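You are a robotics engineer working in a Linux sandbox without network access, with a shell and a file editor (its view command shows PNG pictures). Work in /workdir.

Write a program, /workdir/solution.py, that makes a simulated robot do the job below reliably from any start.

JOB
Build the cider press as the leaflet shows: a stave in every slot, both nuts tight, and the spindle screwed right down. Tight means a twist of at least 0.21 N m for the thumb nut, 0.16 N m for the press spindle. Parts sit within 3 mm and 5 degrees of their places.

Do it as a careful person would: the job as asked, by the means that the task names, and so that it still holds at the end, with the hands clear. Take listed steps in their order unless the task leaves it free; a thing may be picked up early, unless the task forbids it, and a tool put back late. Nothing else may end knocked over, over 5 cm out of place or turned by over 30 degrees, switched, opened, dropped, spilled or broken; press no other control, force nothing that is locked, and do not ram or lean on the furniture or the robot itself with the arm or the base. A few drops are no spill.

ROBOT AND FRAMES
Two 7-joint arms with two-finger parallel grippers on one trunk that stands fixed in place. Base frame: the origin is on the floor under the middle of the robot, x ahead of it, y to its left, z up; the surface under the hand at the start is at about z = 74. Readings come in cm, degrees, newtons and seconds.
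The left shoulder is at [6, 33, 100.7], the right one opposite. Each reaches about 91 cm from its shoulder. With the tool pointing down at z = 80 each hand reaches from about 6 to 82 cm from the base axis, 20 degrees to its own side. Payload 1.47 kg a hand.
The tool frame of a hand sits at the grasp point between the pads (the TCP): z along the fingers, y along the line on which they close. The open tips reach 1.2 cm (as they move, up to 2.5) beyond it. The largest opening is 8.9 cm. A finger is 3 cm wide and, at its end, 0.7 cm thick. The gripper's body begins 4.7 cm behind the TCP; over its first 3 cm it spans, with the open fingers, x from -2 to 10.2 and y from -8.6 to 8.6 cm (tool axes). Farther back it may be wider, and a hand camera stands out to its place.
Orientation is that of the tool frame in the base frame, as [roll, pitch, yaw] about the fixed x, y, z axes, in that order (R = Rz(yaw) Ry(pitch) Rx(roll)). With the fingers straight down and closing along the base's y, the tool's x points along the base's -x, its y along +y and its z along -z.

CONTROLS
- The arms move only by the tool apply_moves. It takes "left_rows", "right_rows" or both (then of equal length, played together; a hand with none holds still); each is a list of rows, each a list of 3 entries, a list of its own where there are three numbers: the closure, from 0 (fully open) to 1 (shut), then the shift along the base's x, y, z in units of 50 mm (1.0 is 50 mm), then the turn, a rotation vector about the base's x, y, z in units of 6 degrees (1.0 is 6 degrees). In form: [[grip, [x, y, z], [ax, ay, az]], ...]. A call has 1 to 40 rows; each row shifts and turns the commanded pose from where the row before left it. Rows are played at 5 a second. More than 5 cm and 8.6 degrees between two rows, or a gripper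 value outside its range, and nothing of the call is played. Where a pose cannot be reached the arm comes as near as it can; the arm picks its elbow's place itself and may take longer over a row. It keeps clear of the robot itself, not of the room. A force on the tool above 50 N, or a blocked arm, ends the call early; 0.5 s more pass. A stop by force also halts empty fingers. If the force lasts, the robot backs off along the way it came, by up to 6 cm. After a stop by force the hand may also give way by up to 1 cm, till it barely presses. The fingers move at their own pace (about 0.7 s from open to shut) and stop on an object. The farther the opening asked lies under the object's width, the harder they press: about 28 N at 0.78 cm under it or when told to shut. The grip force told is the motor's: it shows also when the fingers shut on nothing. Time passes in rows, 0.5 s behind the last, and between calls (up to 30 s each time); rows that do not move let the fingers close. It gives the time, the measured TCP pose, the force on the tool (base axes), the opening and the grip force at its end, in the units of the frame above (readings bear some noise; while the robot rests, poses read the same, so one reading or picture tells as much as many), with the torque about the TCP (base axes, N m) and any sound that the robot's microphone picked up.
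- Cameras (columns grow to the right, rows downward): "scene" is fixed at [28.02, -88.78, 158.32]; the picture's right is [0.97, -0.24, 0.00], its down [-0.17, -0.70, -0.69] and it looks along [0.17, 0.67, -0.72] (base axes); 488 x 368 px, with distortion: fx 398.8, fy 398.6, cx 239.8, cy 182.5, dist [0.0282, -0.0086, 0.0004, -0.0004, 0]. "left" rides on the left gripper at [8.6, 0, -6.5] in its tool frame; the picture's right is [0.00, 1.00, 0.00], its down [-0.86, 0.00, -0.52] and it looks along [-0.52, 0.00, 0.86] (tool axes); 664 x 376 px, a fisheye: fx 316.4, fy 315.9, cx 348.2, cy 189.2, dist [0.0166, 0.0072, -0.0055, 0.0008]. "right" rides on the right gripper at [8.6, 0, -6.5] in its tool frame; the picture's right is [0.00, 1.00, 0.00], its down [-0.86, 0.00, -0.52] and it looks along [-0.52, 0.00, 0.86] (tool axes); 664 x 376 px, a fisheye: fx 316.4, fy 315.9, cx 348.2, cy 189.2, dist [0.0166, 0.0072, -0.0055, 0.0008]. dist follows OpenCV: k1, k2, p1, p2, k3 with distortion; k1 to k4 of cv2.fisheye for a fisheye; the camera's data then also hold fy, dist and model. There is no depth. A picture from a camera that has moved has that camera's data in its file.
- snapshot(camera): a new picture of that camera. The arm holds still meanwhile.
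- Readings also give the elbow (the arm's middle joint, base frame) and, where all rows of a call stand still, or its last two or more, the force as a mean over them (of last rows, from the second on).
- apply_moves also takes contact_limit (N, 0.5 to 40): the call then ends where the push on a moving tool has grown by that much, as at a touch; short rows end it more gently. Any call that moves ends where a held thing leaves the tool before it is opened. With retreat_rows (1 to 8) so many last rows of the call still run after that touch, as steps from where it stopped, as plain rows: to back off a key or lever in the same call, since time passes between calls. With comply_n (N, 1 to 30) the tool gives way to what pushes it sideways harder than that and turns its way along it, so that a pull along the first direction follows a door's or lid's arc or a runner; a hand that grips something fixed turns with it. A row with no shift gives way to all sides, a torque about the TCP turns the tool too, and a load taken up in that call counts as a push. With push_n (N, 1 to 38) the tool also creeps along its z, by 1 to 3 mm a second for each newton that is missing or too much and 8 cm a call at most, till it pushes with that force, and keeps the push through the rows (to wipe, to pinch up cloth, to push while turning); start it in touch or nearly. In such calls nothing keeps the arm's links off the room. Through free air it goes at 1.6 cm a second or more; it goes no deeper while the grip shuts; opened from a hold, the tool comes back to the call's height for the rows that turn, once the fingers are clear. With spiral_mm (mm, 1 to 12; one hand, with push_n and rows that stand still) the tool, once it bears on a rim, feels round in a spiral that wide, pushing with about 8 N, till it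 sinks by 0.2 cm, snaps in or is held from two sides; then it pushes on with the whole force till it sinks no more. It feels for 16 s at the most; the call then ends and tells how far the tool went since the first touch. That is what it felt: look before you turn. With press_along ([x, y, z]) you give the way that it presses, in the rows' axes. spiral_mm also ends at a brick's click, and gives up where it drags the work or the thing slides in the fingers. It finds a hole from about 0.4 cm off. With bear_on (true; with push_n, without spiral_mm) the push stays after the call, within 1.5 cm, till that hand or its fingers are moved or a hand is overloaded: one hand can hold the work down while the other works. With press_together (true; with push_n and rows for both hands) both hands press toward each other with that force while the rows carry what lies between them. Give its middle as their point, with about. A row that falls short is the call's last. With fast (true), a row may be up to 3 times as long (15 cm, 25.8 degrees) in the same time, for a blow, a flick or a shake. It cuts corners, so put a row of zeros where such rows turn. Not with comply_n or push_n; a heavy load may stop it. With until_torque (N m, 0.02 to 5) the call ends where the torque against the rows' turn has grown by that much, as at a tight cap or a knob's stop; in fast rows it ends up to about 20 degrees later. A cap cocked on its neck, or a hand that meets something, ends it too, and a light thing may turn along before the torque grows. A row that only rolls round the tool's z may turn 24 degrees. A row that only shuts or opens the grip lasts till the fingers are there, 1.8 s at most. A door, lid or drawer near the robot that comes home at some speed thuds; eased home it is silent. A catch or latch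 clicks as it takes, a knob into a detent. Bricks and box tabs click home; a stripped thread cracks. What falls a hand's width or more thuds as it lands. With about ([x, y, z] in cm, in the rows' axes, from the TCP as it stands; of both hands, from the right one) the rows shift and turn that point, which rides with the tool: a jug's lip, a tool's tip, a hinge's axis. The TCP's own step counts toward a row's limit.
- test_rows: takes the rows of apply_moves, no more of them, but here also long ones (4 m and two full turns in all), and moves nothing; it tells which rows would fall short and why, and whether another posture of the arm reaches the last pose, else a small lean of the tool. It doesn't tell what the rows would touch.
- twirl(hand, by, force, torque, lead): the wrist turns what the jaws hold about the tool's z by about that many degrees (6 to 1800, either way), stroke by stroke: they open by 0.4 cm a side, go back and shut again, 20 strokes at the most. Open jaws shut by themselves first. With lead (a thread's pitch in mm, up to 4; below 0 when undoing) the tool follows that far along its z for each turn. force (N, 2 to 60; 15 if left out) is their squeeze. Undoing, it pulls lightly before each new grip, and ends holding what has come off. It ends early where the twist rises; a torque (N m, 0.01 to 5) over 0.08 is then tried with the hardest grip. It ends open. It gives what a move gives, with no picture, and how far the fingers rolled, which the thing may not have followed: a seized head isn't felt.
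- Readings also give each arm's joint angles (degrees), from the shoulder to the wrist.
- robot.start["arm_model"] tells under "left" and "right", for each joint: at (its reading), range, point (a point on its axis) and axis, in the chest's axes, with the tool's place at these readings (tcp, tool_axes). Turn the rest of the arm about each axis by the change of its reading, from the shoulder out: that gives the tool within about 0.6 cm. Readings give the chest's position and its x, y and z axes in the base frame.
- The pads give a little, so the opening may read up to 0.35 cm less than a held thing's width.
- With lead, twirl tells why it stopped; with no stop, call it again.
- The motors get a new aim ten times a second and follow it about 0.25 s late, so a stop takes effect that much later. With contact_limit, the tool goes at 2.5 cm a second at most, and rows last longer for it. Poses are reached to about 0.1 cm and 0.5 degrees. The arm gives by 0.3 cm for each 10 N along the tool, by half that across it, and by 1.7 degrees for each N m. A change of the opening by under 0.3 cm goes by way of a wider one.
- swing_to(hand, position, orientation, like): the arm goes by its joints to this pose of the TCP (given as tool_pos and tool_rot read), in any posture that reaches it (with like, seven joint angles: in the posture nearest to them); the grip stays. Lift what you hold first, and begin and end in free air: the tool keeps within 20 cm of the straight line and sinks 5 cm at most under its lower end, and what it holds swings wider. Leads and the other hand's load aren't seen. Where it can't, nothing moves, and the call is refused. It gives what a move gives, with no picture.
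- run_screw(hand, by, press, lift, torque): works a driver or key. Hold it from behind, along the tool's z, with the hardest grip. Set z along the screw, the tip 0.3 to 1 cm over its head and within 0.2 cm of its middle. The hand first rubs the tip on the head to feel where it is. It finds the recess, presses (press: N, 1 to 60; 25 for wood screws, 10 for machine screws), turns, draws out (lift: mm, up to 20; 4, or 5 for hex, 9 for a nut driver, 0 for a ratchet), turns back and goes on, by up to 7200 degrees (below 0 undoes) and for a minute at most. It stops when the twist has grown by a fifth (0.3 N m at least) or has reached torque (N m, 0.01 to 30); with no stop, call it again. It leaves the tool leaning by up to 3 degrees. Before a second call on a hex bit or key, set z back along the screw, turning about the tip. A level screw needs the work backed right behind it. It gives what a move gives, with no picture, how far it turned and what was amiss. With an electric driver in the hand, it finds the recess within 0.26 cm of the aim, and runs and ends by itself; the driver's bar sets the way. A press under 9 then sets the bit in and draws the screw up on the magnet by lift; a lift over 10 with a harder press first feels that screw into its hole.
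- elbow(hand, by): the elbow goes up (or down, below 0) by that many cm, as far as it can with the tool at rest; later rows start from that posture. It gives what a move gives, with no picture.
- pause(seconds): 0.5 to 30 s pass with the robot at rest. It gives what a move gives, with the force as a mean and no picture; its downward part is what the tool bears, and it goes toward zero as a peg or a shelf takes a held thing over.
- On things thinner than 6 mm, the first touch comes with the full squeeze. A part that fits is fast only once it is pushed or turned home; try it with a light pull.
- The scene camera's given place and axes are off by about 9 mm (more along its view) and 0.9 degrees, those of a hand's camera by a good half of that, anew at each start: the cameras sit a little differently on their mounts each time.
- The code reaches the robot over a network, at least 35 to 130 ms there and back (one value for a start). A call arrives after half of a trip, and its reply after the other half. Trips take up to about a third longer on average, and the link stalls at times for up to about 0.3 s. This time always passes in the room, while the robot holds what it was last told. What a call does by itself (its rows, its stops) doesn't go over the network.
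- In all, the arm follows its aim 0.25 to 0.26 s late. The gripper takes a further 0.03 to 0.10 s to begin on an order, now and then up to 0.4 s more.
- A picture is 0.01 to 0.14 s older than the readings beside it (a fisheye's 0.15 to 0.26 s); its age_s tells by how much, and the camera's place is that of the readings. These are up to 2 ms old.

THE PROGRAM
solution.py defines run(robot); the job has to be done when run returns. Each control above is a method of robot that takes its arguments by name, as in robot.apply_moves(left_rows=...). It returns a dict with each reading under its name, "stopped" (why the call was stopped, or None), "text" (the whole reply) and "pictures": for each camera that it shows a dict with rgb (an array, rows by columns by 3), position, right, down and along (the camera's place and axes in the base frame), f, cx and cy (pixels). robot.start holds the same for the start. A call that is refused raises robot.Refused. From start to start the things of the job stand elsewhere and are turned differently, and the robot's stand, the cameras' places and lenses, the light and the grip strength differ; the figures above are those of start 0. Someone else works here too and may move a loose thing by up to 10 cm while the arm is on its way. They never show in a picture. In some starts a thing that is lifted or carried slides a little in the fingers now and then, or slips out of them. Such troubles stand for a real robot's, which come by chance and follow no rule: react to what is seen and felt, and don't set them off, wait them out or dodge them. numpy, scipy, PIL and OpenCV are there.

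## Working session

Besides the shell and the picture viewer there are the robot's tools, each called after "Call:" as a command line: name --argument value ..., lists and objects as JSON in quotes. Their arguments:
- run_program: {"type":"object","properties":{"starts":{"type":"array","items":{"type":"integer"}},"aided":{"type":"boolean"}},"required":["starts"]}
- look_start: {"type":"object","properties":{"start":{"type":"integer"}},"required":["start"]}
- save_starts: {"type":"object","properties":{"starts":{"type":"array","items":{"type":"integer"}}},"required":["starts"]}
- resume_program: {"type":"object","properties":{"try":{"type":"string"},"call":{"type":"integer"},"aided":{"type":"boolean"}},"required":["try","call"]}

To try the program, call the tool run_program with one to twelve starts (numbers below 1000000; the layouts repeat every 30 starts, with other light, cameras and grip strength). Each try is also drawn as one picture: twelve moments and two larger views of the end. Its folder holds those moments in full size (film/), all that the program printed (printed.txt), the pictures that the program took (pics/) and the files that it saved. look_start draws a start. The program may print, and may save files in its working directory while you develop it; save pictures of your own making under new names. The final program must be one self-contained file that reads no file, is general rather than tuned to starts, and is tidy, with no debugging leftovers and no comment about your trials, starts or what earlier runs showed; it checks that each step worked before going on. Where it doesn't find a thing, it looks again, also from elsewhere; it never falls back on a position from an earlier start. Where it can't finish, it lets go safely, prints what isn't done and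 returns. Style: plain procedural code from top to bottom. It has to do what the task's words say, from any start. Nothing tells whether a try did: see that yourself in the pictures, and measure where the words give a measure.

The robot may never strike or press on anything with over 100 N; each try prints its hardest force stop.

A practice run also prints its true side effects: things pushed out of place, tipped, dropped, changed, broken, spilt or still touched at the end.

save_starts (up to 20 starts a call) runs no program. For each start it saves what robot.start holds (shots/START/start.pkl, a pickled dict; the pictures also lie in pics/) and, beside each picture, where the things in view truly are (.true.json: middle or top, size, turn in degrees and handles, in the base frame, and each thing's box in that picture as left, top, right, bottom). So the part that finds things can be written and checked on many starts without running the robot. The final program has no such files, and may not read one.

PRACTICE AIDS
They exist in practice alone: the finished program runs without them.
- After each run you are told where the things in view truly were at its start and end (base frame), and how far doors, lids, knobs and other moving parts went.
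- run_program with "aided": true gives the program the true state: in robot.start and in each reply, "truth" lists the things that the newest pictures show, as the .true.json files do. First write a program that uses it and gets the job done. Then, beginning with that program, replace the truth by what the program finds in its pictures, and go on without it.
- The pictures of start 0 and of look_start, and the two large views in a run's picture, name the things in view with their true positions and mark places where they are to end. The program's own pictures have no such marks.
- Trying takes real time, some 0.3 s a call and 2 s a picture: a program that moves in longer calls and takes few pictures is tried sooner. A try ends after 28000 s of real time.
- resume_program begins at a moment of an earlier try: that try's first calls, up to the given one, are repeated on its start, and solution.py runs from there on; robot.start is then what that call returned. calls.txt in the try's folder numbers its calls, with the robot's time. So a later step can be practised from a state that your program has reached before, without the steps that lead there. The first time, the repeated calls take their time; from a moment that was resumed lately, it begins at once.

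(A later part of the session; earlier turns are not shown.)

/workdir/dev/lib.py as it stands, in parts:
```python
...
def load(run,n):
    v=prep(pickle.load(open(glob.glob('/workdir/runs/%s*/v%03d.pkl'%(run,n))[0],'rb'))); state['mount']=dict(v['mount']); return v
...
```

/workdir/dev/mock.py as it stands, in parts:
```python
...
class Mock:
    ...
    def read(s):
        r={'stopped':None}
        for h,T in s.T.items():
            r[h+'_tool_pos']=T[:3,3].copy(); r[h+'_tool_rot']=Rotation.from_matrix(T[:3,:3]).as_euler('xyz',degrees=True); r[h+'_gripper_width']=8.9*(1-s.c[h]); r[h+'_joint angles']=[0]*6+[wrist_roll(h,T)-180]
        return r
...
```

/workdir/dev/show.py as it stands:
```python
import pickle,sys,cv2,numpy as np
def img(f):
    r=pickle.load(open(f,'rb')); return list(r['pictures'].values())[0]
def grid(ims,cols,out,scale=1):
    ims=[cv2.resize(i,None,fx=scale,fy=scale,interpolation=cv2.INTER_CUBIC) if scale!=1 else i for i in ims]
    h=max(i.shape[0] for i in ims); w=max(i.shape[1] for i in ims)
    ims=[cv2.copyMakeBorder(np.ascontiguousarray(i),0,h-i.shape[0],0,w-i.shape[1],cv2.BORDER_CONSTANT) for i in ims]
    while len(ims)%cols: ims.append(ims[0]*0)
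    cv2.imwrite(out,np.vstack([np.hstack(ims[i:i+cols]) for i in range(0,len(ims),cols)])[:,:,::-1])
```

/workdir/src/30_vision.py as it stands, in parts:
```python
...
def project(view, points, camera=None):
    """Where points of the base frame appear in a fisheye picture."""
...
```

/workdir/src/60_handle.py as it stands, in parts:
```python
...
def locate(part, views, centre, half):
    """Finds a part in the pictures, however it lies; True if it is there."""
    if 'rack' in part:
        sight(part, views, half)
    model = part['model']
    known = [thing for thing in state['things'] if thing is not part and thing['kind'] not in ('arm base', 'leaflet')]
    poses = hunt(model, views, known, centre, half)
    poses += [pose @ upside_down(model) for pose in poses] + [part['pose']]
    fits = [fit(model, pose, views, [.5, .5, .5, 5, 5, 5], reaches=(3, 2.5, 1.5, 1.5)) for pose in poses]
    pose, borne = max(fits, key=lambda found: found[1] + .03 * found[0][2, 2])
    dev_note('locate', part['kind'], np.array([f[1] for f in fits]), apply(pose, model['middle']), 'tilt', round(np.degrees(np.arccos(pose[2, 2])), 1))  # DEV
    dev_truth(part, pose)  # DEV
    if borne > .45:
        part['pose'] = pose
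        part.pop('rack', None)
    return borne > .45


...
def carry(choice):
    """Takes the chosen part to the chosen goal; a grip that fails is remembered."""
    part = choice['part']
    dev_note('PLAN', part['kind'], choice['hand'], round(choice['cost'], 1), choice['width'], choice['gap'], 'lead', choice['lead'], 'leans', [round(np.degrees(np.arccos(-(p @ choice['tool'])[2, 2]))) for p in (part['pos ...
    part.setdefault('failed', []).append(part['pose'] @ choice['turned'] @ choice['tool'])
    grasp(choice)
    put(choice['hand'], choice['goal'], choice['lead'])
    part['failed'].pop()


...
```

```bash
cd /workdir && sed -n 1,75p src/20_shapes.py; cat dev/lib.py dev/drop2.py dev/with.py dev/build.py dev/hunt_test.py dev/mock.py
```

```text
# ---------------------------------------------------------------- shapes

def disc(radius, low, high, bore=0., lobes=0., at=(0., 0.), bevel=(0., 0.)):
    """An upright cylinder, bevelled below and above. A solid of no height is only an outline, such as a hole's."""
    return dict(radius=radius, bore=bore, lobes=lobes, low=low, high=high, pose=shift(*at), bevel=bevel)


def block(half_x, half_y, low, high, at=(0., 0.), yaw=0.):
    return dict(half=np.array([half_x, half_y]), low=low, high=high, pose=turn(z=yaw) @ shift(*at), bevel=(0., 0.))


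def rim(solid, radius, spacing):
    """Points round a solid's plan, and the outward normals there."""
    if 'half' in solid:
        points, normals = [], []
        for normal in np.array([[1., 0], [0, 1], [-1, 0], [0, -1]]):
            side = normal[::-1] * solid['half']
            count = max(2, int(2 * np.abs(side).sum() / spacing))
            points += [normal * solid['half'] + side * t for t in np.arange(1 - count, count, 2) / (count + .5)]
            normals += [normal] * count
    else:
        angle = np.linspace(0, 2 * np.pi, max(12, int(2 * np.pi * radius / spacing)), endpoint=False)
        out = np.c_[np.cos(angle), np.sin(angle)]
        points = out * (radius + solid['lobes'] * np.cos(6 * angle))[:, None]
        normals = points + out[:, ::-1] * [-1, 1] * (6 * solid['lobes'] * np.sin(6 * angle))[:, None]
        normals /= np.linalg.norm(normals, axis=1)[:, None]
    return np.pad(points, ((0, 0), (0, 1))), np.pad(normals, ((0, 0), (0, 1)))


def edges_of(solid, spacing):
    """Rows of point, direction and the normals of the two faces that meet there."""
    rows = []
    flat = solid['low'] == solid['high']
    under, over = solid['bevel']
    for point, normal in zip(*rim(solid, solid.get('radius'), spacing)):
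        along = np.cross(UP, normal)
        rows.append([point + UP * solid['high'] - over * (UP + normal), along, UP, UP if flat else normal])
        if not flat:
            rows.append([point + UP * solid['low'] + under * (UP - normal), along, -UP, normal])
    if solid.get('bore'):
        for point, normal in zip(*rim(solid, solid['bore'], spacing)):
            for z, face in (solid['high'], UP), (solid['low'], -UP):
                rows.append([point + UP * z, np.cross(UP, normal), face, face])
    if 'half' in solid:
        for z in np.arange(solid['low'] + spacing, solid['high'] - spacing / 2, 2 * spacing):
            for x, y in (1, 1), (1, -1), (-1, 1), (-1, -1):
                rows.append([[*(solid['half'] * [x, y]), z], UP, [x, 0, 0], [0, y, 0]])
    rows = np.array(rows) @ solid['pose'][:3, :3].T
    rows[:, 0] += solid['pose'][:3, 3]
    return rows


def inside(solid, points):
    local = apply(inv(solid['pose']), points)
    level = (local[..., 2] > solid['low']) & (local[..., 2] < solid['high'])
    if 'half' in solid:
        return level & (np.abs(local[..., :2]) < solid['half']).all(-1)
    radius = np.hypot(local[..., 0], local[..., 1])
    return level & (radius < solid['radius'] - solid['lobes']) & (radius >= solid['bore'])


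def cloud(solid, spacing):
    """Points all through a solid, its edges included."""
    half = solid['half'] if 'half' in solid else [solid['radius'] + solid['lobes']] * 2
    spans = (-half[0], half[0]), (-half[1], half[1]), (solid['low'], solid['high'])
    fewest = (2, 2, 2) if 'half' in solid else (7, 7, 2)
    axes = [np.linspace(a, b, int(np.clip((b - a) / spacing + 2, least, 20))) for (a, b), least in zip(spans, fewest)]
    points = np.stack(np.meshgrid(*axes), -1).reshape(-1, 3)
    if 'radius' in solid:
        radius = np.maximum(np.hypot(points[:, 0], points[:, 1]), 1e-9)
        points[:, :2] *= (np.minimum(radius, half[0]) / radius)[:, None]
    return apply(solid['pose'], points)


import sys,glob,pickle,time
import numpy as np
from scipy.optimize import least_squares
np.set_printoptions(precision=2,suppress=True,linewidth=200)
for f in sorted(glob.glob('/workdir/src/*.py')): exec(compile(open(f).read(),f,'exec'))
def dev_note(*a): print(*a)
def dev_keep(v): pass
np.set_printoptions(legacy='1.25')
sys.path.insert(0,'/workdir/dev')
from show import grid
NOM=shift(8.6,0,-6.5)@turn(z=90)@turn(x=-31.13)
def prep(v):
    v['tone']=(16*np.sqrt(v['rgb'].astype(np.float32)+4)).astype(np.float32); return v
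def old(f):
    r=pickle.load(open('/workdir/runs/'+f+'.pkl','rb')); h,p=list(r['pictures'].items())[0]
    t=shift(*r[h+'_tool_pos']); t[:3,:3]=Rotation.from_euler('xyz',r[h+'_tool_rot'],degrees=True).as_matrix()
    return prep(dict(p,hand=h,tool=t,width=r[h+'_gripper_width']))
def mount0():
    mr,br,ml,bl=pickle.load(open('/workdir/dev/cal2.pkl','rb')); mr=[-.38,-.19,-.49,-.01,-.22,.3]; state['mount']={'left':NOM@nudge(ml),'right':NOM@nudge(mr)}
def draw(v,model,pose,size=150,sc=3):
    P,px,n,off,seen=match_edges(v,model,pose,2); uv=project(v,apply(pose,P))
    c=project(v,apply(pose,[0,0,model['height']/2])) if not len(uv) else uv.mean(0); h=size//2
    m=np.clip(c,[h,h],[664-h,376-h]).astype(int)-h
    im=v['rgb'].copy(); im[clear_pixels(v)<.5]=im[clear_pixels(v)<.5]*.6+[0,0,70]
    im=cv2.resize(im[m[1]:m[1]+size,m[0]:m[0]+size],None,fx=sc,fy=sc,interpolation=cv2.INTER_CUBIC)
    for p,o,s in zip((uv-m+.5)*sc-.5,off,seen): cv2.circle(im,tuple(np.round(p).astype(int)),1,(0,0,255) if s and abs(o)<1 else (255,0,255),-1)
    return im
def six(T): return np.r_[T[:3,3],rotvec(T)]
def load(run,n):
    v=prep(pickle.load(open(glob.glob('/workdir/runs/%s*/v%03d.pkl'%(run,n))[0],'rb'))); state['mount']=dict(v['mount']); return v
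def set_world(w):
    T=[dict(t) for t in w['things']]
    for t in T:
        t['model']=SHAPES[t['kind']] if t['kind']!='rack' else rack_shape([])
        if 'rack' in t and isinstance(t['rack'],int): t['rack']=T[t['rack']]
    state.update(things=T,base=([t for t in T if t['kind']=='base']+[None])[0],mount=dict(w['mount']),held={h:T[i] for h,i in w['held'].items()},closure=dict(w['closure']),out=set(w['out']))
    state['table tone']=w['tone']
    fill(w)
def loadw(run,n):
    v=load(run,n); set_world(v['world']); return v
def fill(w):
    for t in state['things']: t.setdefault('status', 'installed' if 'home' in t else 'standing')
    P = np.concatenate([apply(t['pose'], t['model']['edges'][:, 0])[:, :2] for t in state['things'] if t['kind'] not in ('arm base', 'leaflet', 'stave')])
    state['table'] = w.get('table') or (P.min(0), P.max(0)); state['random'] = np.random.default_rng(0)
def dev_truth(*a): pass
_travel, _install, _locate = travel, install, locate
_log = []
def travel(hand, target):
    part = state['held'].get(hand)
    if part and not part.get('dropped') and _rng.random() < CHANCE.get(part['kind'], CHANCE['*']):
        part['dropped'] = True
        dev_drop(hand, route(hand, target), _rng.uniform(*SPAN), 2.7)
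        set_fingers(hand, 0)
    _travel(hand, target)
def locate(part, views, centre, half):
    _log.append(dict(kind=part['kind'], index=[i for i, o in enumerate(state['things']) if o is part][0], views=list(range(len(_views) - len(views) + 1, len(_views) + 1)), centre=centre))
    pickle.dump(_log, open('drops.pkl', 'wb'))
    return _locate(part, views, centre, half)
def install(kind, goal, thread=None):
    if kind in SKIP: return dict(pose=goal)
    try:
        return _install(kind, goal, thread if SCREW else None)
    except Trouble as e:
        dev_note('GAVE UP', e); print('GAVE UP', e)
        for t in state['things']:
            if t['kind'] == kind and t['status'] in ('missing', 'astray'): t['status'] = 'installed'
        return dict(pose=goal)
def run(robot):
    global _rng
    _rng = np.random.default_rng(SEED)
    dev_resume(robot, WORLD)
    build(['plate', 'spacer', 'thrust block', 'staves', 'hoop', 'beam', 'nuts', 'spindle'])
SKIP = (); SCREW = True; SPAN = (.05, .7)
import sys,subprocess
subprocess.run(['python3','/workdir/dev/build.py'])
s=open('/workdir/solution.py').read()+'\n\n'+open('/workdir/dev/harness.py').read()+'\n\n'+open(sys.argv[1]).read()
for a in sys.argv[2:]: s+='\n'+a+'\n'
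open('/workdir/solution.py','w').write(s); compile(s,'s','exec')
import glob,sys,re
final=len(sys.argv)>1 and sys.argv[1]=='final'
parts=[open(f).read() for f in sorted(glob.glob('/workdir/src/*.py'))]
if not final: parts.insert(1,open('/workdir/src/05_dev.txt').read())
s=''.join(parts)
if final: s=''.join(l for l in s.splitlines(True) if '# DEV' not in l)
else: s=s.replace("    state['now'].update(reply)\n","    state['now'].update(reply)\n    state['calls'] = state.get('calls', 0) + 1\n")
open('/workdir/solution.py','w').write(s); compile(s,'s','exec'); print(len(s.splitlines()),'lines')
exec(open('/workdir/dev/lib.py').read())
def overlay(v,model,pose,size=130,sc=2):
    c=project(v,apply(pose,model['middle'])); h=size//2
    m=np.clip(c,[h,h],[664-h,376-h]).astype(int)-h
    P,_=visible_edges(model,(inv(pose)@camera_pose(v))[:3,3]); uv=project(v,apply(pose,P))
    im=cv2.resize(v['rgb'][m[1]:m[1]+size,m[0]:m[0]+size],None,fx=sc,fy=sc,interpolation=cv2.INTER_CUBIC)
    for p in (uv-m+.5)*sc-.5: cv2.circle(im,tuple(np.round(p).astype(int)),0,(0,255,255),-1)
    return im
ims=[]
for run in sys.argv[1:]:
    D=pickle.load(open(glob.glob('runs/%s*/drops.pkl'%run)[0],'rb')); extra=[]
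    for d in D:
        loadw(run,d['views'][0]); V=[load(run,n) for n in d['views']]
        part=state['things'][d['index']]; t0=time.time()
        ok=locate(part,V,d['centre'],20.) if not state['things'].extend(extra) else 0
        print(ok,'%.1fs'%(time.time()-t0))
        if ok:
            extra.append(dict(part,status='installed')); part['status']='astray'; t0=time.time()
            state['things']=[t for t in state['things'] if not any(t is e for e in extra)]
            b=state['base']['pose']; g={'plate':shift(z=DECK),'spacer':shift(z=6.2),'thrust block':shift(z=9.2),'hoop':shift(z=11.55),'beam':turn(z=90)@shift(z=15),'nut':shift(0,POST,18),'spindle':shift(z=14.2),'stave':shift(6,0,3)@turn(z=90)}[part['kind']]
            try:
                c=choose([part],b@g); print('   PLAN',c['hand'],round(c['cost'],1),c['width'],c['gap'],c['lead'],[round(np.degrees(np.arccos(-(p@c['tool'])[2,2]))) for p in (part['pose']@c['turned'],c['goal'])],six(c['goal']),'%.1fs'%(time.time()-t0))
            except Trouble as e: print('   ',e,'%.1fs'%(time.time()-t0))
        ims+=[overlay(v,part['model'],part['pose']) for v in (V*3)[:5:2]]
grid(ims,6,'view/a.png')
exec(open('/workdir/dev/lib.py').read())
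class Mock:
    Refused=KeyError
    def __init__(s): s.T={h:shift(26,50*HANDS[h],112)@pointing_down(130*HANDS[h]) for h in HANDS}; s.c=dict.fromkeys(HANDS,1.); s.worst=99; s.u=[999,0]; s.paths=[]; s.rows=0
    def read(s):
        r={'stopped':None}
        for h,T in s.T.items():
            r[h+'_tool_pos']=T[:3,3].copy(); r[h+'_tool_rot']=Rotation.from_matrix(T[:3,:3]).as_euler('xyz',degrees=True); r[h+'_gripper_width']=8.9*(1-s.c[h]); r[h+'_joint angles']=[0]*6+[wrist_roll(h,T)-180]
        return r
    def apply_moves(s,**k):
        for h in HANDS:
            for c,p,w in k.get(h+'_rows',[]):
                T=s.T[h]; s.c[h]=c; N=turn(*(6*np.array(w)))@T; N[:3,3]=T[:3,3]+5*np.array(p); s.T[h]=N; s.rows+=1
                s.worst=min(s.worst,spare_reach(h,N)); u=wrist_roll(h,N); s.u=[min(s.u[0],u),max(s.u[1],u)]
                if h in state['held']: s.paths[-1].append((N@state['held'][h]['grip'])[:3,3])
        return s.read()
def goals(b):
    G=[('plate',shift(z=DECK)),('spacer',shift(z=6.2)),('thrust block',shift(z=9.2))]
    S=[turn(z=30*k)@shift(6,0,3)@turn(z=90) for k in range(12)]
    G+=[('stave',p) for p in sorted(S,key=lambda p:-(b@p)[0,3])]
    G+=[('hoop',shift(z=11.55)),('beam',turn(z=90)@shift(z=15)),('nut',shift(0,POST,18)),('nut',shift(0,-POST,18)),('spindle',shift(z=14.2))]
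    return [(k,b@p) for k,p in G]
ims=[]
for f in sys.argv[1:]:
    set_world(pickle.load(open(f+'/world.pkl','rb'))); m=Mock(); state.update(robot=m,now=m.read(),out=set(),aim={})
    b=state['base']['pose']; out=[]; t0=time.time(); H=height_map(0.)
    for kind,g in goals(b):
      for rep in range(3):
        parts=[t for t in state['things'] if t['kind']==kind and t['status']!='installed']
        try: p=choose(parts,g)
        except Trouble: p=None
        if p is None: out.append(kind+':NONE'); parts[0].update(pose=g,status='installed'); break
        h,part=p['hand'],p['part']; err=''
        try:
            use(h); set_fingers(h,p['width']+p['gap']); tool=part['pose']@p['turned']@p['tool']
            travel(h,shift(z=HOVER)@tool); move(h,[tool]); set_fingers(h,p['width']); part['grip']=inv(p['tool']); state['held'][h]=part; m.paths.append([])
            travel(h,shift(z=p['lead']+1.5)@p['goal']@p['tool'])
        except Trouble as e: err='!'+str(e)
        move(h,[p['goal']@p['tool']]); state['held'].clear(); part.update(pose=p['goal']); rise(h,4)
        pitch=np.degrees(np.arcsin(-p['tool'][2,0]))
        out.append('%s:%s%d/%.1f%s'%(kind[:2],h[0],round(pitch),p['cost'],err))
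        if sits(part,g): part['status']='installed'; break
    print(f,' '.join(out),'reach',round(m.worst,1),np.round(m.u),round(time.time()-t0),'s',m.rows//5,'s rows')
    im=np.dstack([np.where(H>TABLE,200-6*(H-TABLE),255).clip(0,255)]*3).astype(np.uint8)
    lo,hi=state['table']; cv2.rectangle(im,tuple((lo[::-1]*10+[1000,100]).astype(int).tolist()),tuple((hi[::-1]*10+[1000,100]).astype(int).tolist()),(0,0,0),1)
    for P in m.paths:
        for a,c in zip(P,P[1:]):
            k=np.clip((c[2]-76)/12,0,1); cv2.line(im,tuple((a[1::-1]*10+[1000,100]).astype(int).tolist()),tuple((c[1::-1]*10+[1000,100]).astype(int).tolist()),(int(255*k),int(200*(1-k)),0),3)
    ims.append(im[330:1030,350:1600][::-1,::-1])
grid(ims,2,'view/a.png',.6)
```

```bash
cd /workdir && grep -n "thrust" runs/023_start1/log.txt | head -80; ls runs/023_start1 | grep -v '^v[0-9]'; ls runs/023_start1/v*.pkl | tail -2
```

```text
68:[112 361s] PLAN thrust block right 1.1 3.75 1.6 lead 1.7 leans [0, 0] [  58.52    4.92   83.25   -0.     -0.   -149.93]
72:[117 371s] sight thrust block 0.13 [ 58.74 -35.15  74.     0.     0.    -0.5 ]
77:[120 376s] sight thrust block 0.05 [ 58.7  -35.17  74.     0.     0.    -0.5 ]
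81:[124 385s] MISHAP the thrust block has slipped out of the fingers
88:[142 408s] locate thrust block [0.91 0.91 0.91 0.9  0.9  0.94 0.93 0.94 0.94 0.93 0.05] [ 70.7  -20.23  76.06] tilt 39.0
89:[142 408s]    truth thrust block [70.6, -20.1, 75.9] off [-0.18  0.25 -0.35] tilt 142
90:[142 408s] PLAN thrust block right 3.3 3.75 1.6 lead 1.7 leans [6, 36] [  58.52    4.92   83.25   -0.     -0.   -179.93]
123:[187 564s] MISHAP the thrust block does not go into its place
128:[199 583s] check thrust block 0.55 [-0.13 -0.04  0.    0.    0.    0.  ]
129:[199 583s] PLAN thrust block right 0.4 3.75 1.6 lead 1.7 leans [0, 0] [  58.52    4.92   83.25   -0.     -0.   -149.93]
134:[204 589s] sight thrust block 0.21 [  69.87  -11.97   74.     -0.     -0.   -140.  ]
138:[207 595s] MISHAP the thrust block is not where it was
145:[225 620s] locate thrust block [0.84 0.84 0.83 0.84 0.84 0.82 0.8  0.8  0.82 0.8  0.84] [ 70.03 -11.9   75.82] tilt 0.7
146:[225 620s]    truth thrust block [70.1, -11.9, 75.6] off [ 0.07  0.   -0.47] tilt 180
147:[225 620s] PLAN thrust block right 0.4 3.75 1.6 lead 1.7 leans [1, 0] [  58.52    4.92   83.25   -0.     -0.   -149.93]
180:[271 772s] MISHAP the thrust block does not go into its place
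185:[283 793s] check thrust block 0.34 [0.14 0.01 0.   0.   0.   0.  ]
192:[301 818s] locate thrust block [0.9  0.9  0.9  0.9  0.9  0.8  0.79 0.79 0.81 0.8  0.9 ] [ 48.05 -33.99  75.85] tilt 0.6
193:[301 818s]    truth thrust block [48.1, -34.0, 75.6] off [ 0.05 -0.01 -0.5 ] tilt 180
194:[301 818s] PLAN thrust block right 0.8 3.75 1.6 lead 1.7 leans [1, 0] [  58.52    4.92   83.25   -0.     -0.   -149.93]
227:[350 971s] MISHAP the thrust block does not go into its place
232:[362 991s] check thrust block 0.43 [ 0.13 -0.01  0.    0.    0.    0.  ]
239:[380 1017s] locate thrust block [0.82 0.82 0.81 0.82 0.82 0.88 0.88 0.89 0.88 0.88 0.88] [ 48.09 -34.03  75.83] tilt 0.7
240:[380 1017s]    truth thrust block [48.1, -34.0, 75.6] off [ 0.01  0.03 -0.48] tilt 180
241:[380 1017s] PLAN thrust block right 1.2 3.75 1.6 lead 1.7 leans [9, 10] [ 58.52   4.92  83.25   0.     0.   150.07]
274:[426 1171s] MISHAP the thrust block does not go into its place
279:[440 1193s] check thrust block 0.39 [-0.08 -0.03  0.    0.    0.    0.  ]
286:[458 1218s] locate thrust block [0.88 0.87 0.87 0.88 0.88 0.78 0.79 0.78 0.8  0.79 0.89] [ 48.03 -33.95  75.84] tilt 0.5
287:[458 1218s]    truth thrust block [48.0, -34.0, 75.6] off [-0.03 -0.05 -0.48] tilt 180
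288:[458 1218s] PLAN thrust block right 1.4 3.75 1.6 lead 1.7 leans [10, 10] [  58.52    4.92   83.25   -0.     -0.   -149.93]
321:[508 1376s] MISHAP the thrust block does not go into its place
326:[520 1397s] check thrust block 0.52 [ 0.18 -0.04  0.    0.    0.    0.  ]
327:[520 1397s] PLAN thrust block right 0.8 3.75 1.6 lead 1.7 leans [0, 0] [  58.52    4.92   83.25   -0.     -0.   -149.93]
332:[525 1404s] MISHAP the thrust block is not where it was
339:[542 1429s] locate thrust block [0.78 0.8  0.79 0.78 0.79 0.85 0.86 0.86 0.89 0.85 0.89] [ 47.96 -33.95  75.83] tilt 0.4
340:[542 1429s]    truth thrust block [47.9, -34.0, 75.6] off [-0.06 -0.05 -0.47] tilt 180
341:[542 1429s] PLAN thrust block right 2.2 3.75 1.6 lead 1.7 leans [20, 20] [  58.52    4.92   83.25   -0.     -0.   -179.93]
374:[585 1583s] MISHAP the thrust block does not go into its place
379:[598 1602s] check thrust block 0.46 [ 0.12 -0.03  0.    0.    0.   -0.  ]
386:[616 1627s] locate thrust block [0.85 0.85 0.85 0.85 0.85 0.8  0.8  0.8  0.78 0.78 0.85] [ 69.95 -11.96  75.8 ] tilt 1.1
387:[616 1627s]    truth thrust block [70.0, -12.0, 75.6] off [ 0.05 -0.04 -0.44] tilt 180
388:[616 1627s] PLAN thrust block right 0.4 3.75 1.6 lead 1.7 leans [1, 0] [  58.52    4.92   83.25   -0.     -0.   -149.93]
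421:[662 1780s] MISHAP the thrust block does not go into its place
426:[676 1802s] check thrust block 0.42 [0.13 0.03 0.   0.   0.   0.  ]
427:[676 1802s] GAVE UP the thrust block is not in its place after many tries
calls.txt
drops.pkl
film
film.png
log.txt
pics
printed.txt
solution.py
runs/023_start1/v219.pkl
runs/023_start1/v220.pkl
```

```bash
cd /workdir && sed -i "s/np.arccos(-(p @ choice\['tool'\])\[2, 2\])/np.arccos(np.clip(-(p @ choice['tool'])[2, 2], -1, 1))/; s/np.arccos(pose\[2, 2\])/np.arccos(np.clip(pose[2, 2], -1, 1))/" src/60_handle.py && grep -n arccos src/*.py src/*.txt | cut -c1-200 && python3 dev/build.py && cat > dev/t2.py <<'E'
exec(open('/workdir/dev/lib.py').read())
import re
log=open('runs/023_start1/log.txt').read().splitlines()
D=pickle.load(open('runs/023_start1/drops.pkl','rb'))
ims=[]
for d in [d for d in D if d['kind']=='thrust block'][:2]:
    print(d['views'])
    for n in d['views']:
        v=load('023',n); T=[t for t in v['truth'] if 'thrust' in t['name']]
        c=project(v,np.array(T[0]['centre'],float)) if T else None
        if c is None: c=np.array([300,200])
        h=35; m=np.clip(c,[h,h],[664-h,376-h]).astype(int)-h
        ims.append(cv2.resize((255*(v['rgb'][m[1]:m[1]+2*h,m[0]:m[0]+2*h]/255.)**.6).astype(np.uint8),None,fx=4,fy=4,interpolation=cv2.INTER_CUBIC))
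grid(ims,5,'view/a.png')
E
python3 dev/t2.py; sed -n 66,135p runs/023_start1/log.txt | cut -c1-220
```

```text
src/30_vision.py:56:                    angle = np.arctan2(away[1], away[0]) + side * np.arccos(solid['radius'] / np.hypot(*away))
src/50_plan.py:67:    lean = np.degrees(np.arccos(np.clip(-tool[2, 2], -1, 1)))
src/60_handle.py:34:    dev_note('locate', part['kind'], np.array([f[1] for f in fits]), apply(pose, model['middle']), 'tilt', round(np.degrees(np.arccos(np.clip(pose[2, 2], -1, 1))), 1))  # DEV
src/60_handle.py:196:    dev_note('PLAN', part['kind'], choice['hand'], round(choice['cost'], 1), choice['width'], choice['gap'], 'lead', choice['lead'], 'leans', [round(np.degrees(np.arccos(np.clip(-
1438 lines
[24, 25, 26, 27, 28]
[37, 38, 39, 40, 41]
[112 361s] picture 21
[112 361s] check spacer 0.87 [ 0.16 -0.    0.    0.    0.    0.  ]
[112 361s] PLAN thrust block right 1.1 3.75 1.6 lead 1.7 leans [0, 0] [  58.52    4.92   83.25   -0.     -0.   -149.93]
[117 371s] picture 22
[117 371s]   candidate 0.93 [ 58.74 -35.15  74.     0.     0.    -0.5 ]
[117 371s]   candidate 0.93 [ 58.74 -35.15  74.     0.     0.    -0.5 ]
[117 371s] sight thrust block 0.13 [ 58.74 -35.15  74.     0.     0.    -0.5 ]
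[120 376s] picture 23
[120 376s]   candidate 0.92 [ 58.7  -35.17  74.     0.     0.    -0.5 ]
[120 376s]   candidate 0.92 [ 58.7  -35.17  74.     0.     0.    -0.5 ]
[120 376s]   candidate 0.22 [ 58.01 -36.86  74.     0.     0.    -0.5 ]
[120 376s] sight thrust block 0.05 [ 58.7  -35.17  74.     0.     0.    -0.5 ]
[120 376s] grip error [0.02 0.05 0.01 0.1  0.1  0.1 ]
[121 378s] gripped 3.81 27.8 [0.9, -0.5, -0.2]
[123 383s] DEV DROP at [  70.01  -15.99   86.02 -157.76   86.37    0.41] 7 12
[124 385s] MISHAP the thrust block has slipped out of the fingers
[130 392s] picture 24
[133 396s] picture 25
[136 400s] picture 26
[139 404s] picture 27
[142 408s] picture 28
[142 408s] hunt scores [0.72 0.72 0.72 0.72 0.72]
[142 408s] locate thrust block [0.91 0.91 0.91 0.9  0.9  0.94 0.93 0.94 0.94 0.93 0.05] [ 70.7  -20.23  76.06] tilt 39.0
[142 408s]    truth thrust block [70.6, -20.1, 75.9] off [-0.18  0.25 -0.35] tilt 142
[142 408s] PLAN thrust block right 3.3 3.75 1.6 lead 1.7 leans [6, 36] [  58.52    4.92   83.25   -0.     -0.   -179.93]
[147 434s] grip error [-0.05  0.03  0.02  0.16  0.15 -0.02]
[148 435s] gripped 3.54 27.6 [-0.1, 0.6, 0.8]
[154 447s]    ease 0 [-0.01 -0.   -0.06] [ 0.08  0.05 -0.01]
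[155 449s] stopped 
[155 449s] slide 2.02 [-0.2, -0.6, 0.9] [0.0, -0.01, 0.0]
[156 466s] pushed 1.99 [0.6, -2.7, 5.4] None
[158 467s] picture 29
[158 467s] slid 0.17 0.91
[162 471s]    ease 0 [-0.02 -0.06  0.05] [ 0.08 -0.15 -0.01]
[163 473s] stopped 
[163 473s] slide 2.0 [-0.6, 0.6, 0.6] [-0.01, 0.02, 0.02]
[164 490s] pushed 1.97 [0.9, -1.5, 7.5] None
[166 491s] picture 30
[166 491s] slid 0.15 0.91
[170 496s]    ease 0 [ 0.01  0.01 -0.  ] [0.16 0.15 0.35]
[171 498s] stopped 
[171 498s] slide 2.02 [1.2, -0.6, 0.4] [0.01, 0.03, -0.01]
[172 515s] pushed 2.0 [0.9, -1.4, 6.2] None
[174 516s] picture 31
[174 516s] slid 0.16 0.87
[176 519s]    ease 0 [-0.06  0.01 -0.05] [0.08 0.25 0.19]
[177 521s] stopped 
[177 521s] slide 2.0 [-0.8, -0.6, 0.2] [-0.02, 0.05, 0.01]
[178 538s] pushed 1.98 [0.5, -3.0, 7.6] None
[180 539s] picture 32
[180 539s] slid 0.16 0.87
[182 542s]    ease 0 [-0.05 -0.02 -0.02] [ 0.16 -0.05 -0.05]
[183 544s] stopped 
[183 544s] slide 2.02 [-0.9, 0.4, 0.1] [-0.02, 0.01, 0.0]
[184 561s] pushed 2.0 [1.8, -1.0, 5.1] None
[186 562s] picture 33
[186 562s] slid 0.16 0.87
[187 564s] MISHAP the thrust block does not go into its place
[195 579s]    ease 0 [0.01 0.01 0.06] [ 0.1   0.01 -0.14]
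[196 580s] stopped 
[196 580s] slide 0.46 [-0.4, -0.4, 1.2] [0.0, 0.0, 0.0]
[199 583s] picture 34
[199 583s] check thrust block 0.55 [-0.13 -0.04  0.    0.    0.    0.  ]
[199 583s] PLAN thrust block right 0.4 3.75 1.6 lead 1.7 leans [0, 0] [  58.52    4.92   83.25   -0.     -0.   -149.93]
[204 589s] picture 35
[204 589s]   candidate 0.5 [  69.88  -12.     74.     -0.     -0.   -140.  ]
[204 589s]   candidate 0.56 [ 69.87 -11.97  74.     0.     0.    -0.5 ]
[204 589s]   candidate 0.27 [ 72.38 -11.89  74.     0.     0.    -0.5 ]
[204 589s] sight thrust block 0.21 [  69.87  -11.97   74.     -0.     -0.   -140.  ]
[207 595s] picture 36
```

View /workdir/view/a.png

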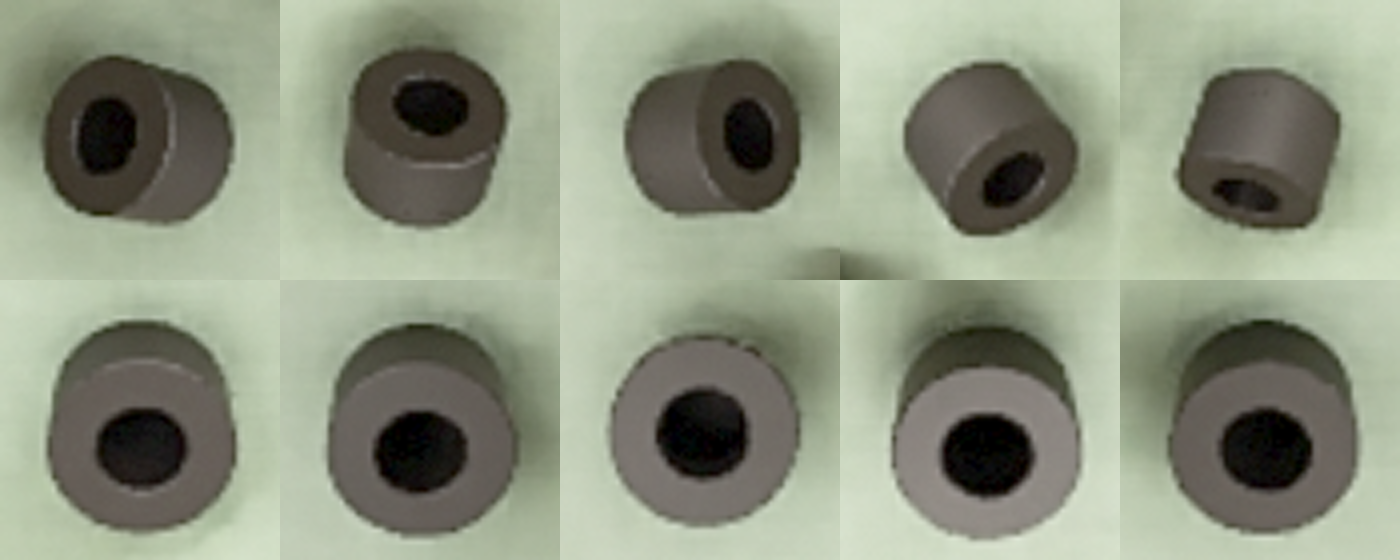

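Call:
run_program --starts '[101]'

```text
start 101: the program ran to its end; ended at 1589 s after 634 calls; force stops 0; side effects: none; picture: runs/024_start101/film.png
truly, at the start (base frame, cm): oak stave middle [38.2, 35.8, 79.8], turned -95.0 degrees; oak stave middle [37.8, 31.8, 79.8], turned -95.0 degrees; oak stave middle [37.5, 27.8, 79.8], turned -95.0 degrees; oak stave middle [43.9, 35.4, 79.8], turned -95.0 degrees; oak stave middle [43.6, 31.4, 79.8], turned -95.0 degrees; oak stave middle [43.3, 27.4, 79.8], turned -95.0 degrees; oak stave middle [34.9, -10.5, 79.8], turned -91.0 degrees; oak stave middle [34.8, -14.5, 79.8], turned -91.0 degrees; oak stave middle [34.8, -18.4, 79.8], turned -91.0 degrees; oak stave middle [40.7, -10.5, 79.8], turned -91.0 degrees; oak stave middle [40.6, -14.5, 79.8], turned -91.0 degrees; oak stave middle [40.6, -18.5, 79.8], turned -91.0 degrees; pressing plate middle [39.1, 0.1, 77.0], turned -18.0 degrees; spacer block middle [55.6, -34.7, 75.5], turned 90.0 degrees; iron thrust block middle [42.3, -34.6, 75.6], turned -96.0 degrees; basket hoop middle [65.2, 29.6, 75.0], turned -79.0 degrees
truly, at the end (base frame, cm): oak stave middle [47.5, 5.0, 81.8], turned 90.0 degrees; oak stave middle [48.3, 8.0, 81.8], turned 60.0 degrees; oak stave middle [53.5, 11.0, 81.8], turned 180.0 degrees; oak stave middle [56.5, 10.2, 81.8], turned 150.0 degrees; oak stave middle [58.7, 8.0, 81.8], turned -60.0 degrees; oak stave middle [56.5, -0.2, 81.8], turned 30.0 degrees; oak stave middle [53.5, -1.0, 81.8], turned 0.0 degrees; oak stave middle [48.3, 2.0, 81.8], turned -60.0 degrees; oak stave middle [59.5, 5.0, 81.8], turned -90.0 degrees; oak stave middle [58.7, 2.0, 81.8], turned -120.0 degrees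; oak stave middle [50.5, -0.2, 81.8], turned -30.0 degrees; pressing plate middle [53.5, 4.9, 81.8], turned -2.0 degrees; spacer block middle [53.4, 4.9, 81.7], turned 135.0 degrees; iron thrust block middle [53.5, 4.9, 84.8], turned -50.0 degrees; basket hoop middle [53.5, 4.9, 86.5], turned -109.0 degrees; cross beam middle [53.5, 5.1, 90.3], turned -90.0 degrees
Trying again, as the stave has slipped out of the fingers.
The press is built.
```

View /workdir/runs/024_start101/film.png

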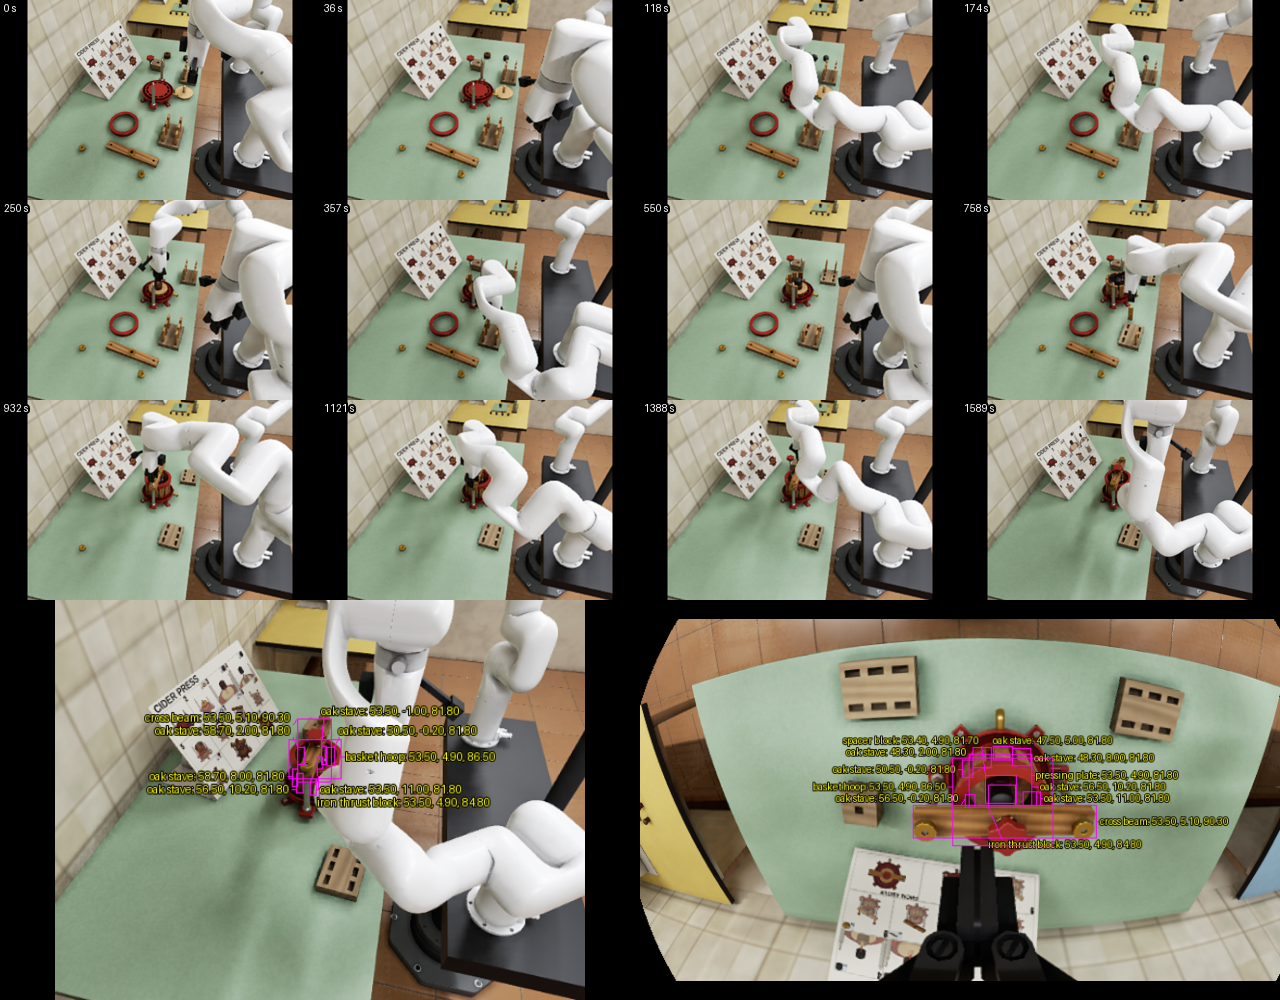

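```bash
cd /workdir; cat runs/024_start101/printed.txt | cut -c1-1500; grep -v "picture\|candidate\|grip error\|stopped $" runs/024_start101/log.txt | cut -c1-200 | awk 'NR<22 || /MISHAP|locate|screw|twirl|pushed|slid |check|side/' | tail -120
```

```text
Trying again, as the stave has slipped out of the fingers.
The press is built.
[30 51s] find leaflet
[30 51s] find rack
[30 51s] find rack
[30 51s] find beam
[30 51s] find hoop
[30 51s] find plate
[30 51s] find spindle
[30 51s] find spacer
[30 51s] find thrust block
[30 51s] find nut
[30 51s] find nut
[65 135s] mounts [array([-0.48, -0.04, -0.15,  0.32,  0.52, -0.13]), array([ 0.08, -0.14, -0.58,  0.09, -0.5 ,  0.19])]
[65 135s] things [('base', array([53.49,  4.99,  0.08]), 0.83), ('leaflet', array([ 75.41,  -5.4 , -10.83]), 0.56), ('rack', array([40.74, 31.58, 85.41]), 0.74), ('rack', array([ 37.75, -14.49, -90.79
[65 135s] PLAN plate left 0.8 1.59 1.6 lead 0.0 leans [0, 0] [ 53.49   4.99  78.8    0.     0.   150.08]
[69 151s] sight plate 0.01 [39.06  0.11 74.    0.    0.   -0.5 ]
[72 156s] sight plate 0.01 [39.05  0.11 74.    0.    0.   -0.5 ]
[73 158s] gripped 1.61 28.1 [-0.8, -0.3, 0.0]
[80 168s]    ease 0 [-0.06 -0.01 -0.05] [0.   0.   0.02]
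[81 170s] slide -0.02 [-0.8, -0.2, 0.3] [-0.03, 0.0, -0.01]
[84 174s] check plate 0.89 [ 0.02 -0.01  0.    0.    0.   -0.  ]
[84 174s] PLAN spacer right 1.6 4.8 1.6 lead 4.7 leans [10, 10] [  53.48    5.02   80.23   -0.     -0.   -134.92]
[108 224s] check spacer 0.71 [ 0.   -0.03  0.    0.    0.    0.  ]
[127 262s] check thrust block 0.82 [-0.05  0.18  0.    0.    0.    0.  ]
[148 297s] check stave 0.56 [ 0.09  0.02  0.    0.    0.   -0.21]
[168 336s] check stave 0.59 [ 0.12 -0.03  0.    0.    0.    0.15]
[191 382s] check stave 0.69 [-0.14 -0.04  0.    0.    0.    0.14]
[212 420s] check stave 0.81 [ 0.07 -0.02  0.    0.    0.    0.52]
[234 461s] check stave 0.84 [-0.04  0.01  0.    0.    0.   -0.28]
[253 499s] check stave 0.96 [0.01 0.01 0.   0.   0.   0.29]
[273 537s] pushed 0.01 [-1.1, 0.4, 2.9] None
[277 542s] check stave 0.86 [0.   0.01 0.   0.   0.   0.67]
[299 586s] pushed -0.0 [-1.8, -1.7, 3.3] None
[303 590s] check stave 0.69 [0.12 0.08 0.   0.   0.   0.82]
[327 642s] check stave 0.94 [-0.05  0.    0.    0.    0.   -0.68]
[351 687s] check stave 0.91 [-0.06  0.05  0.    0.    0.    0.72]
[364 716s] MISHAP the stave has slipped out of the fingers
[382 741s] locate stave [0.67 0.67 0.67 0.67 0.66 0.66 0.66 0.66 0.67 0.65 0.07] [43.2  21.   78.71] tilt 0.2
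[401 790s] check stave 0.94 [-0.08  0.02  0.    0.    0.   -0.7 ]
[421 832s] check stave 0.88 [-0.06 -0.    0.    0.    0.    0.03]
[439 867s] check hoop 0.69 [-0.04  0.02  0.    0.    0.   -0.  ]
[459 907s] check beam 0.92 [ 0.11 -0.04  0.    0.    0.   -0.18]
[477 941s] check nut 0.71 [0.   0.02 0.   0.   0.   0.  ]
[481 945s] screw nut 0.6 0.63 [53.47 15.38 91.83  0.    0.    0.  ]
[484 968s] twirl 360 None [   0.07   -0.03    0.07   -0.16   -0.16 -179.7 ] -137.9
[486 969s] screw nut 0.85 0.67 [53.48 15.41 91.87  0.    0.    0.  ]
[489 1008s] twirl 360 None [ 0.01 -0.01  0.28 -0.36  0.29 48.2 ] -11.1
[491 1009s] screw nut 0.82 0.5 [53.48 15.41 91.7   0.    0.    0.  ]
[494 1031s] twirl 360 None [  0.01   0.02   0.11   0.47   0.16 179.8 ] -137.0
[496 1033s] screw nut 0.85 0.4 [53.48 15.41 91.6   0.    0.    0.  ]
[499 1058s] twirl 360 None [   0.06   -0.09    0.05    0.     -0.   -179.7 ] -138.5
[501 1059s] screw nut 0.85 0.27 [53.49 15.43 91.47  0.    0.    0.  ]
[504 1098s] twirl 360 None [-0.03 -0.05  0.13 -0.36  0.29 48.4 ] -11.2
[506 1099s] screw nut 0.88 0.1 [53.48 15.42 91.3   0.    0.    0.  ]
[509 1121s] twirl 360 None [   0.04   -0.02    0.11   -0.63   -0.16 -180.  ] -137.0
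[511 1122s] screw nut 0.92 0.04 [53.49 15.41 91.24  0.    0.    0.  ]
[514 1145s] twirl 360 the twist at the wrist rose to the torque asked for [-0.09 -0.12 -0.01 -0.11  0.42 56.8 ] -5.0
[516 1147s] screw nut 0.8 0.02 [53.5  15.42 91.22  0.    0.    0.  ]
[537 1183s] check nut 0.64 [-0.02  0.01  0.    0.    0.   -0.  ]
[541 1188s] screw nut 0.62 0.84 [53.5  -5.43 92.04  0.    0.    0.  ]
[544 1210s] twirl 360 None [   0.02   -0.02    0.22   -0.16   -0.31 -179.8 ] -153.9
[546 1211s] screw nut 0.87 0.63 [53.51 -5.43 91.83  0.    0.    0.  ]
[549 1250s] twirl 360 None [-0.06  0.    0.22  0.11  0.95 24.  ] -1.0
[551 1251s] screw nut 0.8 0.56 [53.51 -5.43 91.76  0.    0.    0.  ]
[554 1273s] twirl 360 None [ -0.01  -0.01   0.08   0.     0.   180.  ] -154.4
[556 1274s] screw nut 0.88 0.35 [53.52 -5.42 91.55  0.    0.    0.  ]
[559 1313s] twirl 360 None [-0.08 -0.   -0.01  0.15  0.24 24.7 ] -1.9
[561 1314s] screw nut 0.82 0.33 [53.51 -5.42 91.53  0.    0.    0.  ]
[564 1336s] twirl 360 None [  -0.03   -0.03    0.16    0.31   -0.16 -179.9 ] -154.5
[566 1337s] screw nut 0.88 0.11 [53.51 -5.41 91.31  0.    0.    0.  ]
[569 1363s] twirl 360 None [  -0.03    0.01    0.06   -0.31   -0.16 -180.  ] -154.2
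[571 1364s] screw nut 0.8 -0.0 [53.52 -5.41 91.2   0.    0.    0.  ]
[574 1388s] twirl 360 the twist at the wrist rose to the torque asked for [-0.08 -0.03 -0.36 -0.27  0.24 29.  ] -2.4
[576 1389s] screw nut 0.73 0.01 [53.52 -5.4  91.21  0.    0.    0.  ]
[600 1438s] check spindle 0.7 [-0.07  0.02  0.    0.    0.   -0.32]
[604 1442s] screw spindle 0.71 1.47 [53.54  5.03 88.19  0.    0.   -0.42]
[607 1474s] twirl 360 None [ 0.1  -0.02  0.45  0.5  -0.2  -0.12] -7.4
[609 1476s] screw spindle 0.75 1.12 [53.53  5.03 87.84  0.    0.    0.  ]
[612 1507s] twirl 360 None [ 0.   -0.03  0.35  0.1  -0.2   0.  ] -11.7
[614 1508s] screw spindle 0.7 0.77 [53.54  5.03 87.49  0.    0.    0.1 ]
[617 1530s] twirl 360 None [   0.04   -0.03    0.38    0.31    0.31 -179.7 ] 158.2
[619 1532s] screw spindle 0.71 0.3 [53.49  5.05 87.02  0.    0.   -0.72]
[622 1565s] twirl 360 the twist at the wrist rose to the torque asked for [  0.06   0.03   0.19  -0.01  -0.7  116.77] 97.2
[624 1567s] screw spindle 0.64 -0.07 [53.52  5.06 86.65  0.    0.    3.38]
[626 1570s] side 18 38 19.203012263310974 1.8923716131084944 41.425502204890655
[626 1570s] side 18 30 18.644510500497205 1.3955955983689137 40.42586646327347
[626 1570s] side 21 38 18.41282706785276 -1.4932795163630033 43.15657788247123
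```

```bash
cd /workdir && ls -la --time-style=full-iso runs/024_start101 | awk '{print $7,$9}' | sed -n '2,12p;$p'; ls -la --time-style=full-iso solution.py view/a.png; head -5 runs/024_start101/calls.txt; ls runs/024_start101/v*.pkl | wc -l; ls -la --time-style=full-iso runs/024_start101/pics | awk '{print $7,$9}' | sed -n '2,400p' | grep png | awk 'NR%6==0'; nproc; uptime; df -h /workdir | tail -1
```

```text
23:26:43.146217741 .
22:39:39.146099381 ..
00:00:00.000000000 calls.txt
23:26:42.866217729 film
00:00:00.000000000 film.png
23:25:13.810879996 log.txt
23:25:13.779842915 pics
23:25:03.054213546 printed.txt
22:39:39.156766062 solution.py
22:40:05.728872460 v001.pkl
22:40:14.253180149 v002.pkl
22:44:02.396926036 world.pkl
-rw-r--r-- 1 agent agent  71520 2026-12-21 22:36:03.051587991 +0000 solution.py
-rw-r--r-- 1 agent agent 677569 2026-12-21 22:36:04.698090393 +0000 view/a.png
1 4.9 s apply_moves
2 6.3 s apply_moves
3 8.0 s apply_moves
4 13.1 s apply_moves
5 14.5 s apply_moves
105
00:00:00.000000000 015_left.png
00:00:00.000000000 043_right.png
00:00:00.000000000 070_left.png
00:00:00.000000000 104_left.png
00:00:00.000000000 153_right.png
00:00:00.000000000 198_right.png
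00:00:00.000000000 247_left.png
00:00:00.000000000 291_left.png
00:00:00.000000000 344_right.png
00:00:00.000000000 395_right.png
00:00:00.000000000 424_left.png
00:00:00.000000000 473_left.png
00:00:00.000000000 512_left.png
00:00:00.000000000 547_left.png
00:00:00.000000000 577_left.png
00:00:00.000000000 616_left.png
00:00:00.000000000 657_right.png
00:00:00.000000000 688_right.png
2
 23:28:30 up  7:33,  0 users,  load average: 0.08, 0.06, 0.01
/dev/vda        252G  2.9G   79G   4% /
```

```bash
cd /workdir && python3 - <<'E'
import os,re,glob
run='runs/024_start101'
log=open(run+'/log.txt').read().splitlines()
t0=os.path.getmtime(run+'/solution.py')
last=(0,0,0)
for l in log:
    m=re.match(r'\[(\d+) (\d+)s\] picture (\d+)',l)
    if m and int(m[3])%5==0:
        t=os.path.getmtime(run+'/v%03d.pkl'%int(m[3]))-t0
        print(m[3],'calls',m[1],'sim',m[2],'real',round(t),'ratio %.2f'%((t-last[0])/(int(m[2])-last[1])), 'per call %.1f'%((t-last[0])/(int(m[1])-last[2]))); last=(t,int(m[2]),int(m[1]))
E
for r in runs/021_start*; do python3 - $r <<'E'
import os,sys,glob
r=sys.argv[1]; print(r, round(os.path.getmtime(r+'/log.txt')-os.path.getmtime(r+'/solution.py')), open(r+'/calls.txt').read().splitlines()[-1])
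E
done; cat runs/024_start101/calls.txt | sed -n 128,175p | tr '\n' ';'
```

```text
5 calls 21 sim 38 real 71 ratio 1.87 per call 3.4
10 calls 37 sim 92 real 185 ratio 2.11 per call 7.1
15 calls 56 sim 123 real 237 ratio 1.67 per call 2.7
20 calls 72 sim 156 real 291 ratio 1.65 per call 3.4
25 calls 113 sim 234 real 429 ratio 1.77 per call 3.4
30 calls 148 sim 297 real 555 ratio 2.01 per call 3.6
35 calls 178 sim 357 real 670 ratio 1.92 per call 3.8
40 calls 217 sim 429 real 812 ratio 1.96 per call 3.6
45 calls 253 sim 499 real 945 ratio 1.90 per call 3.7
50 calls 287 sim 562 real 1049 ratio 1.65 per call 3.1
55 calls 334 sim 657 real 1206 ratio 1.65 per call 3.3
60 calls 370 sim 725 real 1313 ratio 1.58 per call 3.0
65 calls 401 sim 790 real 1428 ratio 1.77 per call 3.7
70 calls 428 sim 847 real 1521 ratio 1.62 per call 3.4
75 calls 463 sim 916 real 1651 ratio 1.89 per call 3.7
80 calls 491 sim 1009 real 1806 ratio 1.66 per call 5.5
85 calls 516 sim 1147 real 2032 ratio 1.64 per call 9.0
90 calls 546 sim 1211 real 2147 ratio 1.80 per call 3.8
95 calls 571 sim 1364 real 2407 ratio 1.70 per call 10.4
100 calls 604 sim 1442 real 2520 ratio 1.44 per call 3.4
105 calls 629 sim 1579 real 2735 ratio 1.57 per call 8.6
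runs/021_start0 2350 675 1589.6 s apply_moves
runs/021_start1 2290 651 1577.2 s apply_moves
runs/021_start2 2282 647 1557.9 s apply_moves
128 265.5 s apply_moves;129 266.3 s apply_moves;130 268.5 s apply_moves;131 269.9 s apply_moves;132 270.0 s snapshot;133 273.2 s apply_moves;134 275.2 s apply_moves;135 275.2 s snapshot;136 276.8 s apply_moves;137 278.9 s apply_moves;138 282.7 s apply_moves;139 284.1 s apply_moves;140 284.9 s apply_moves;141 286.0 s apply_moves;142 287.2 s apply_moves;143 288.4 s apply_moves;144 289.2 s apply_moves;145 293.9 s apply_moves;146 295.3 s apply_moves;147 297.2 s apply_moves;148 297.3 s snapshot;149 300.3 s apply_moves;150 301.2 s apply_moves;151 304.6 s apply_moves;152 305.9 s apply_moves;153 306.0 s snapshot;154 309.5 s apply_moves;155 311.5 s apply_moves;156 311.6 s snapshot;157 313.7 s apply_moves;158 315.8 s apply_moves;159 319.5 s apply_moves;160 320.9 s apply_moves;161 321.7 s apply_moves;162 325.5 s apply_moves;163 326.6 s apply_moves;164 327.6 s apply_moves;165 332.3 s apply_moves;166 333.7 s apply_moves;167 335.7 s apply_moves;168 335.8 s snapshot;169 338.3 s apply_moves;170 344.3 s apply_moves;171 345.7 s apply_moves;172 346.9 s apply_moves;173 350.4 s apply_moves;174 351.8 s apply_moves;175 351.9 s snapshot;
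```

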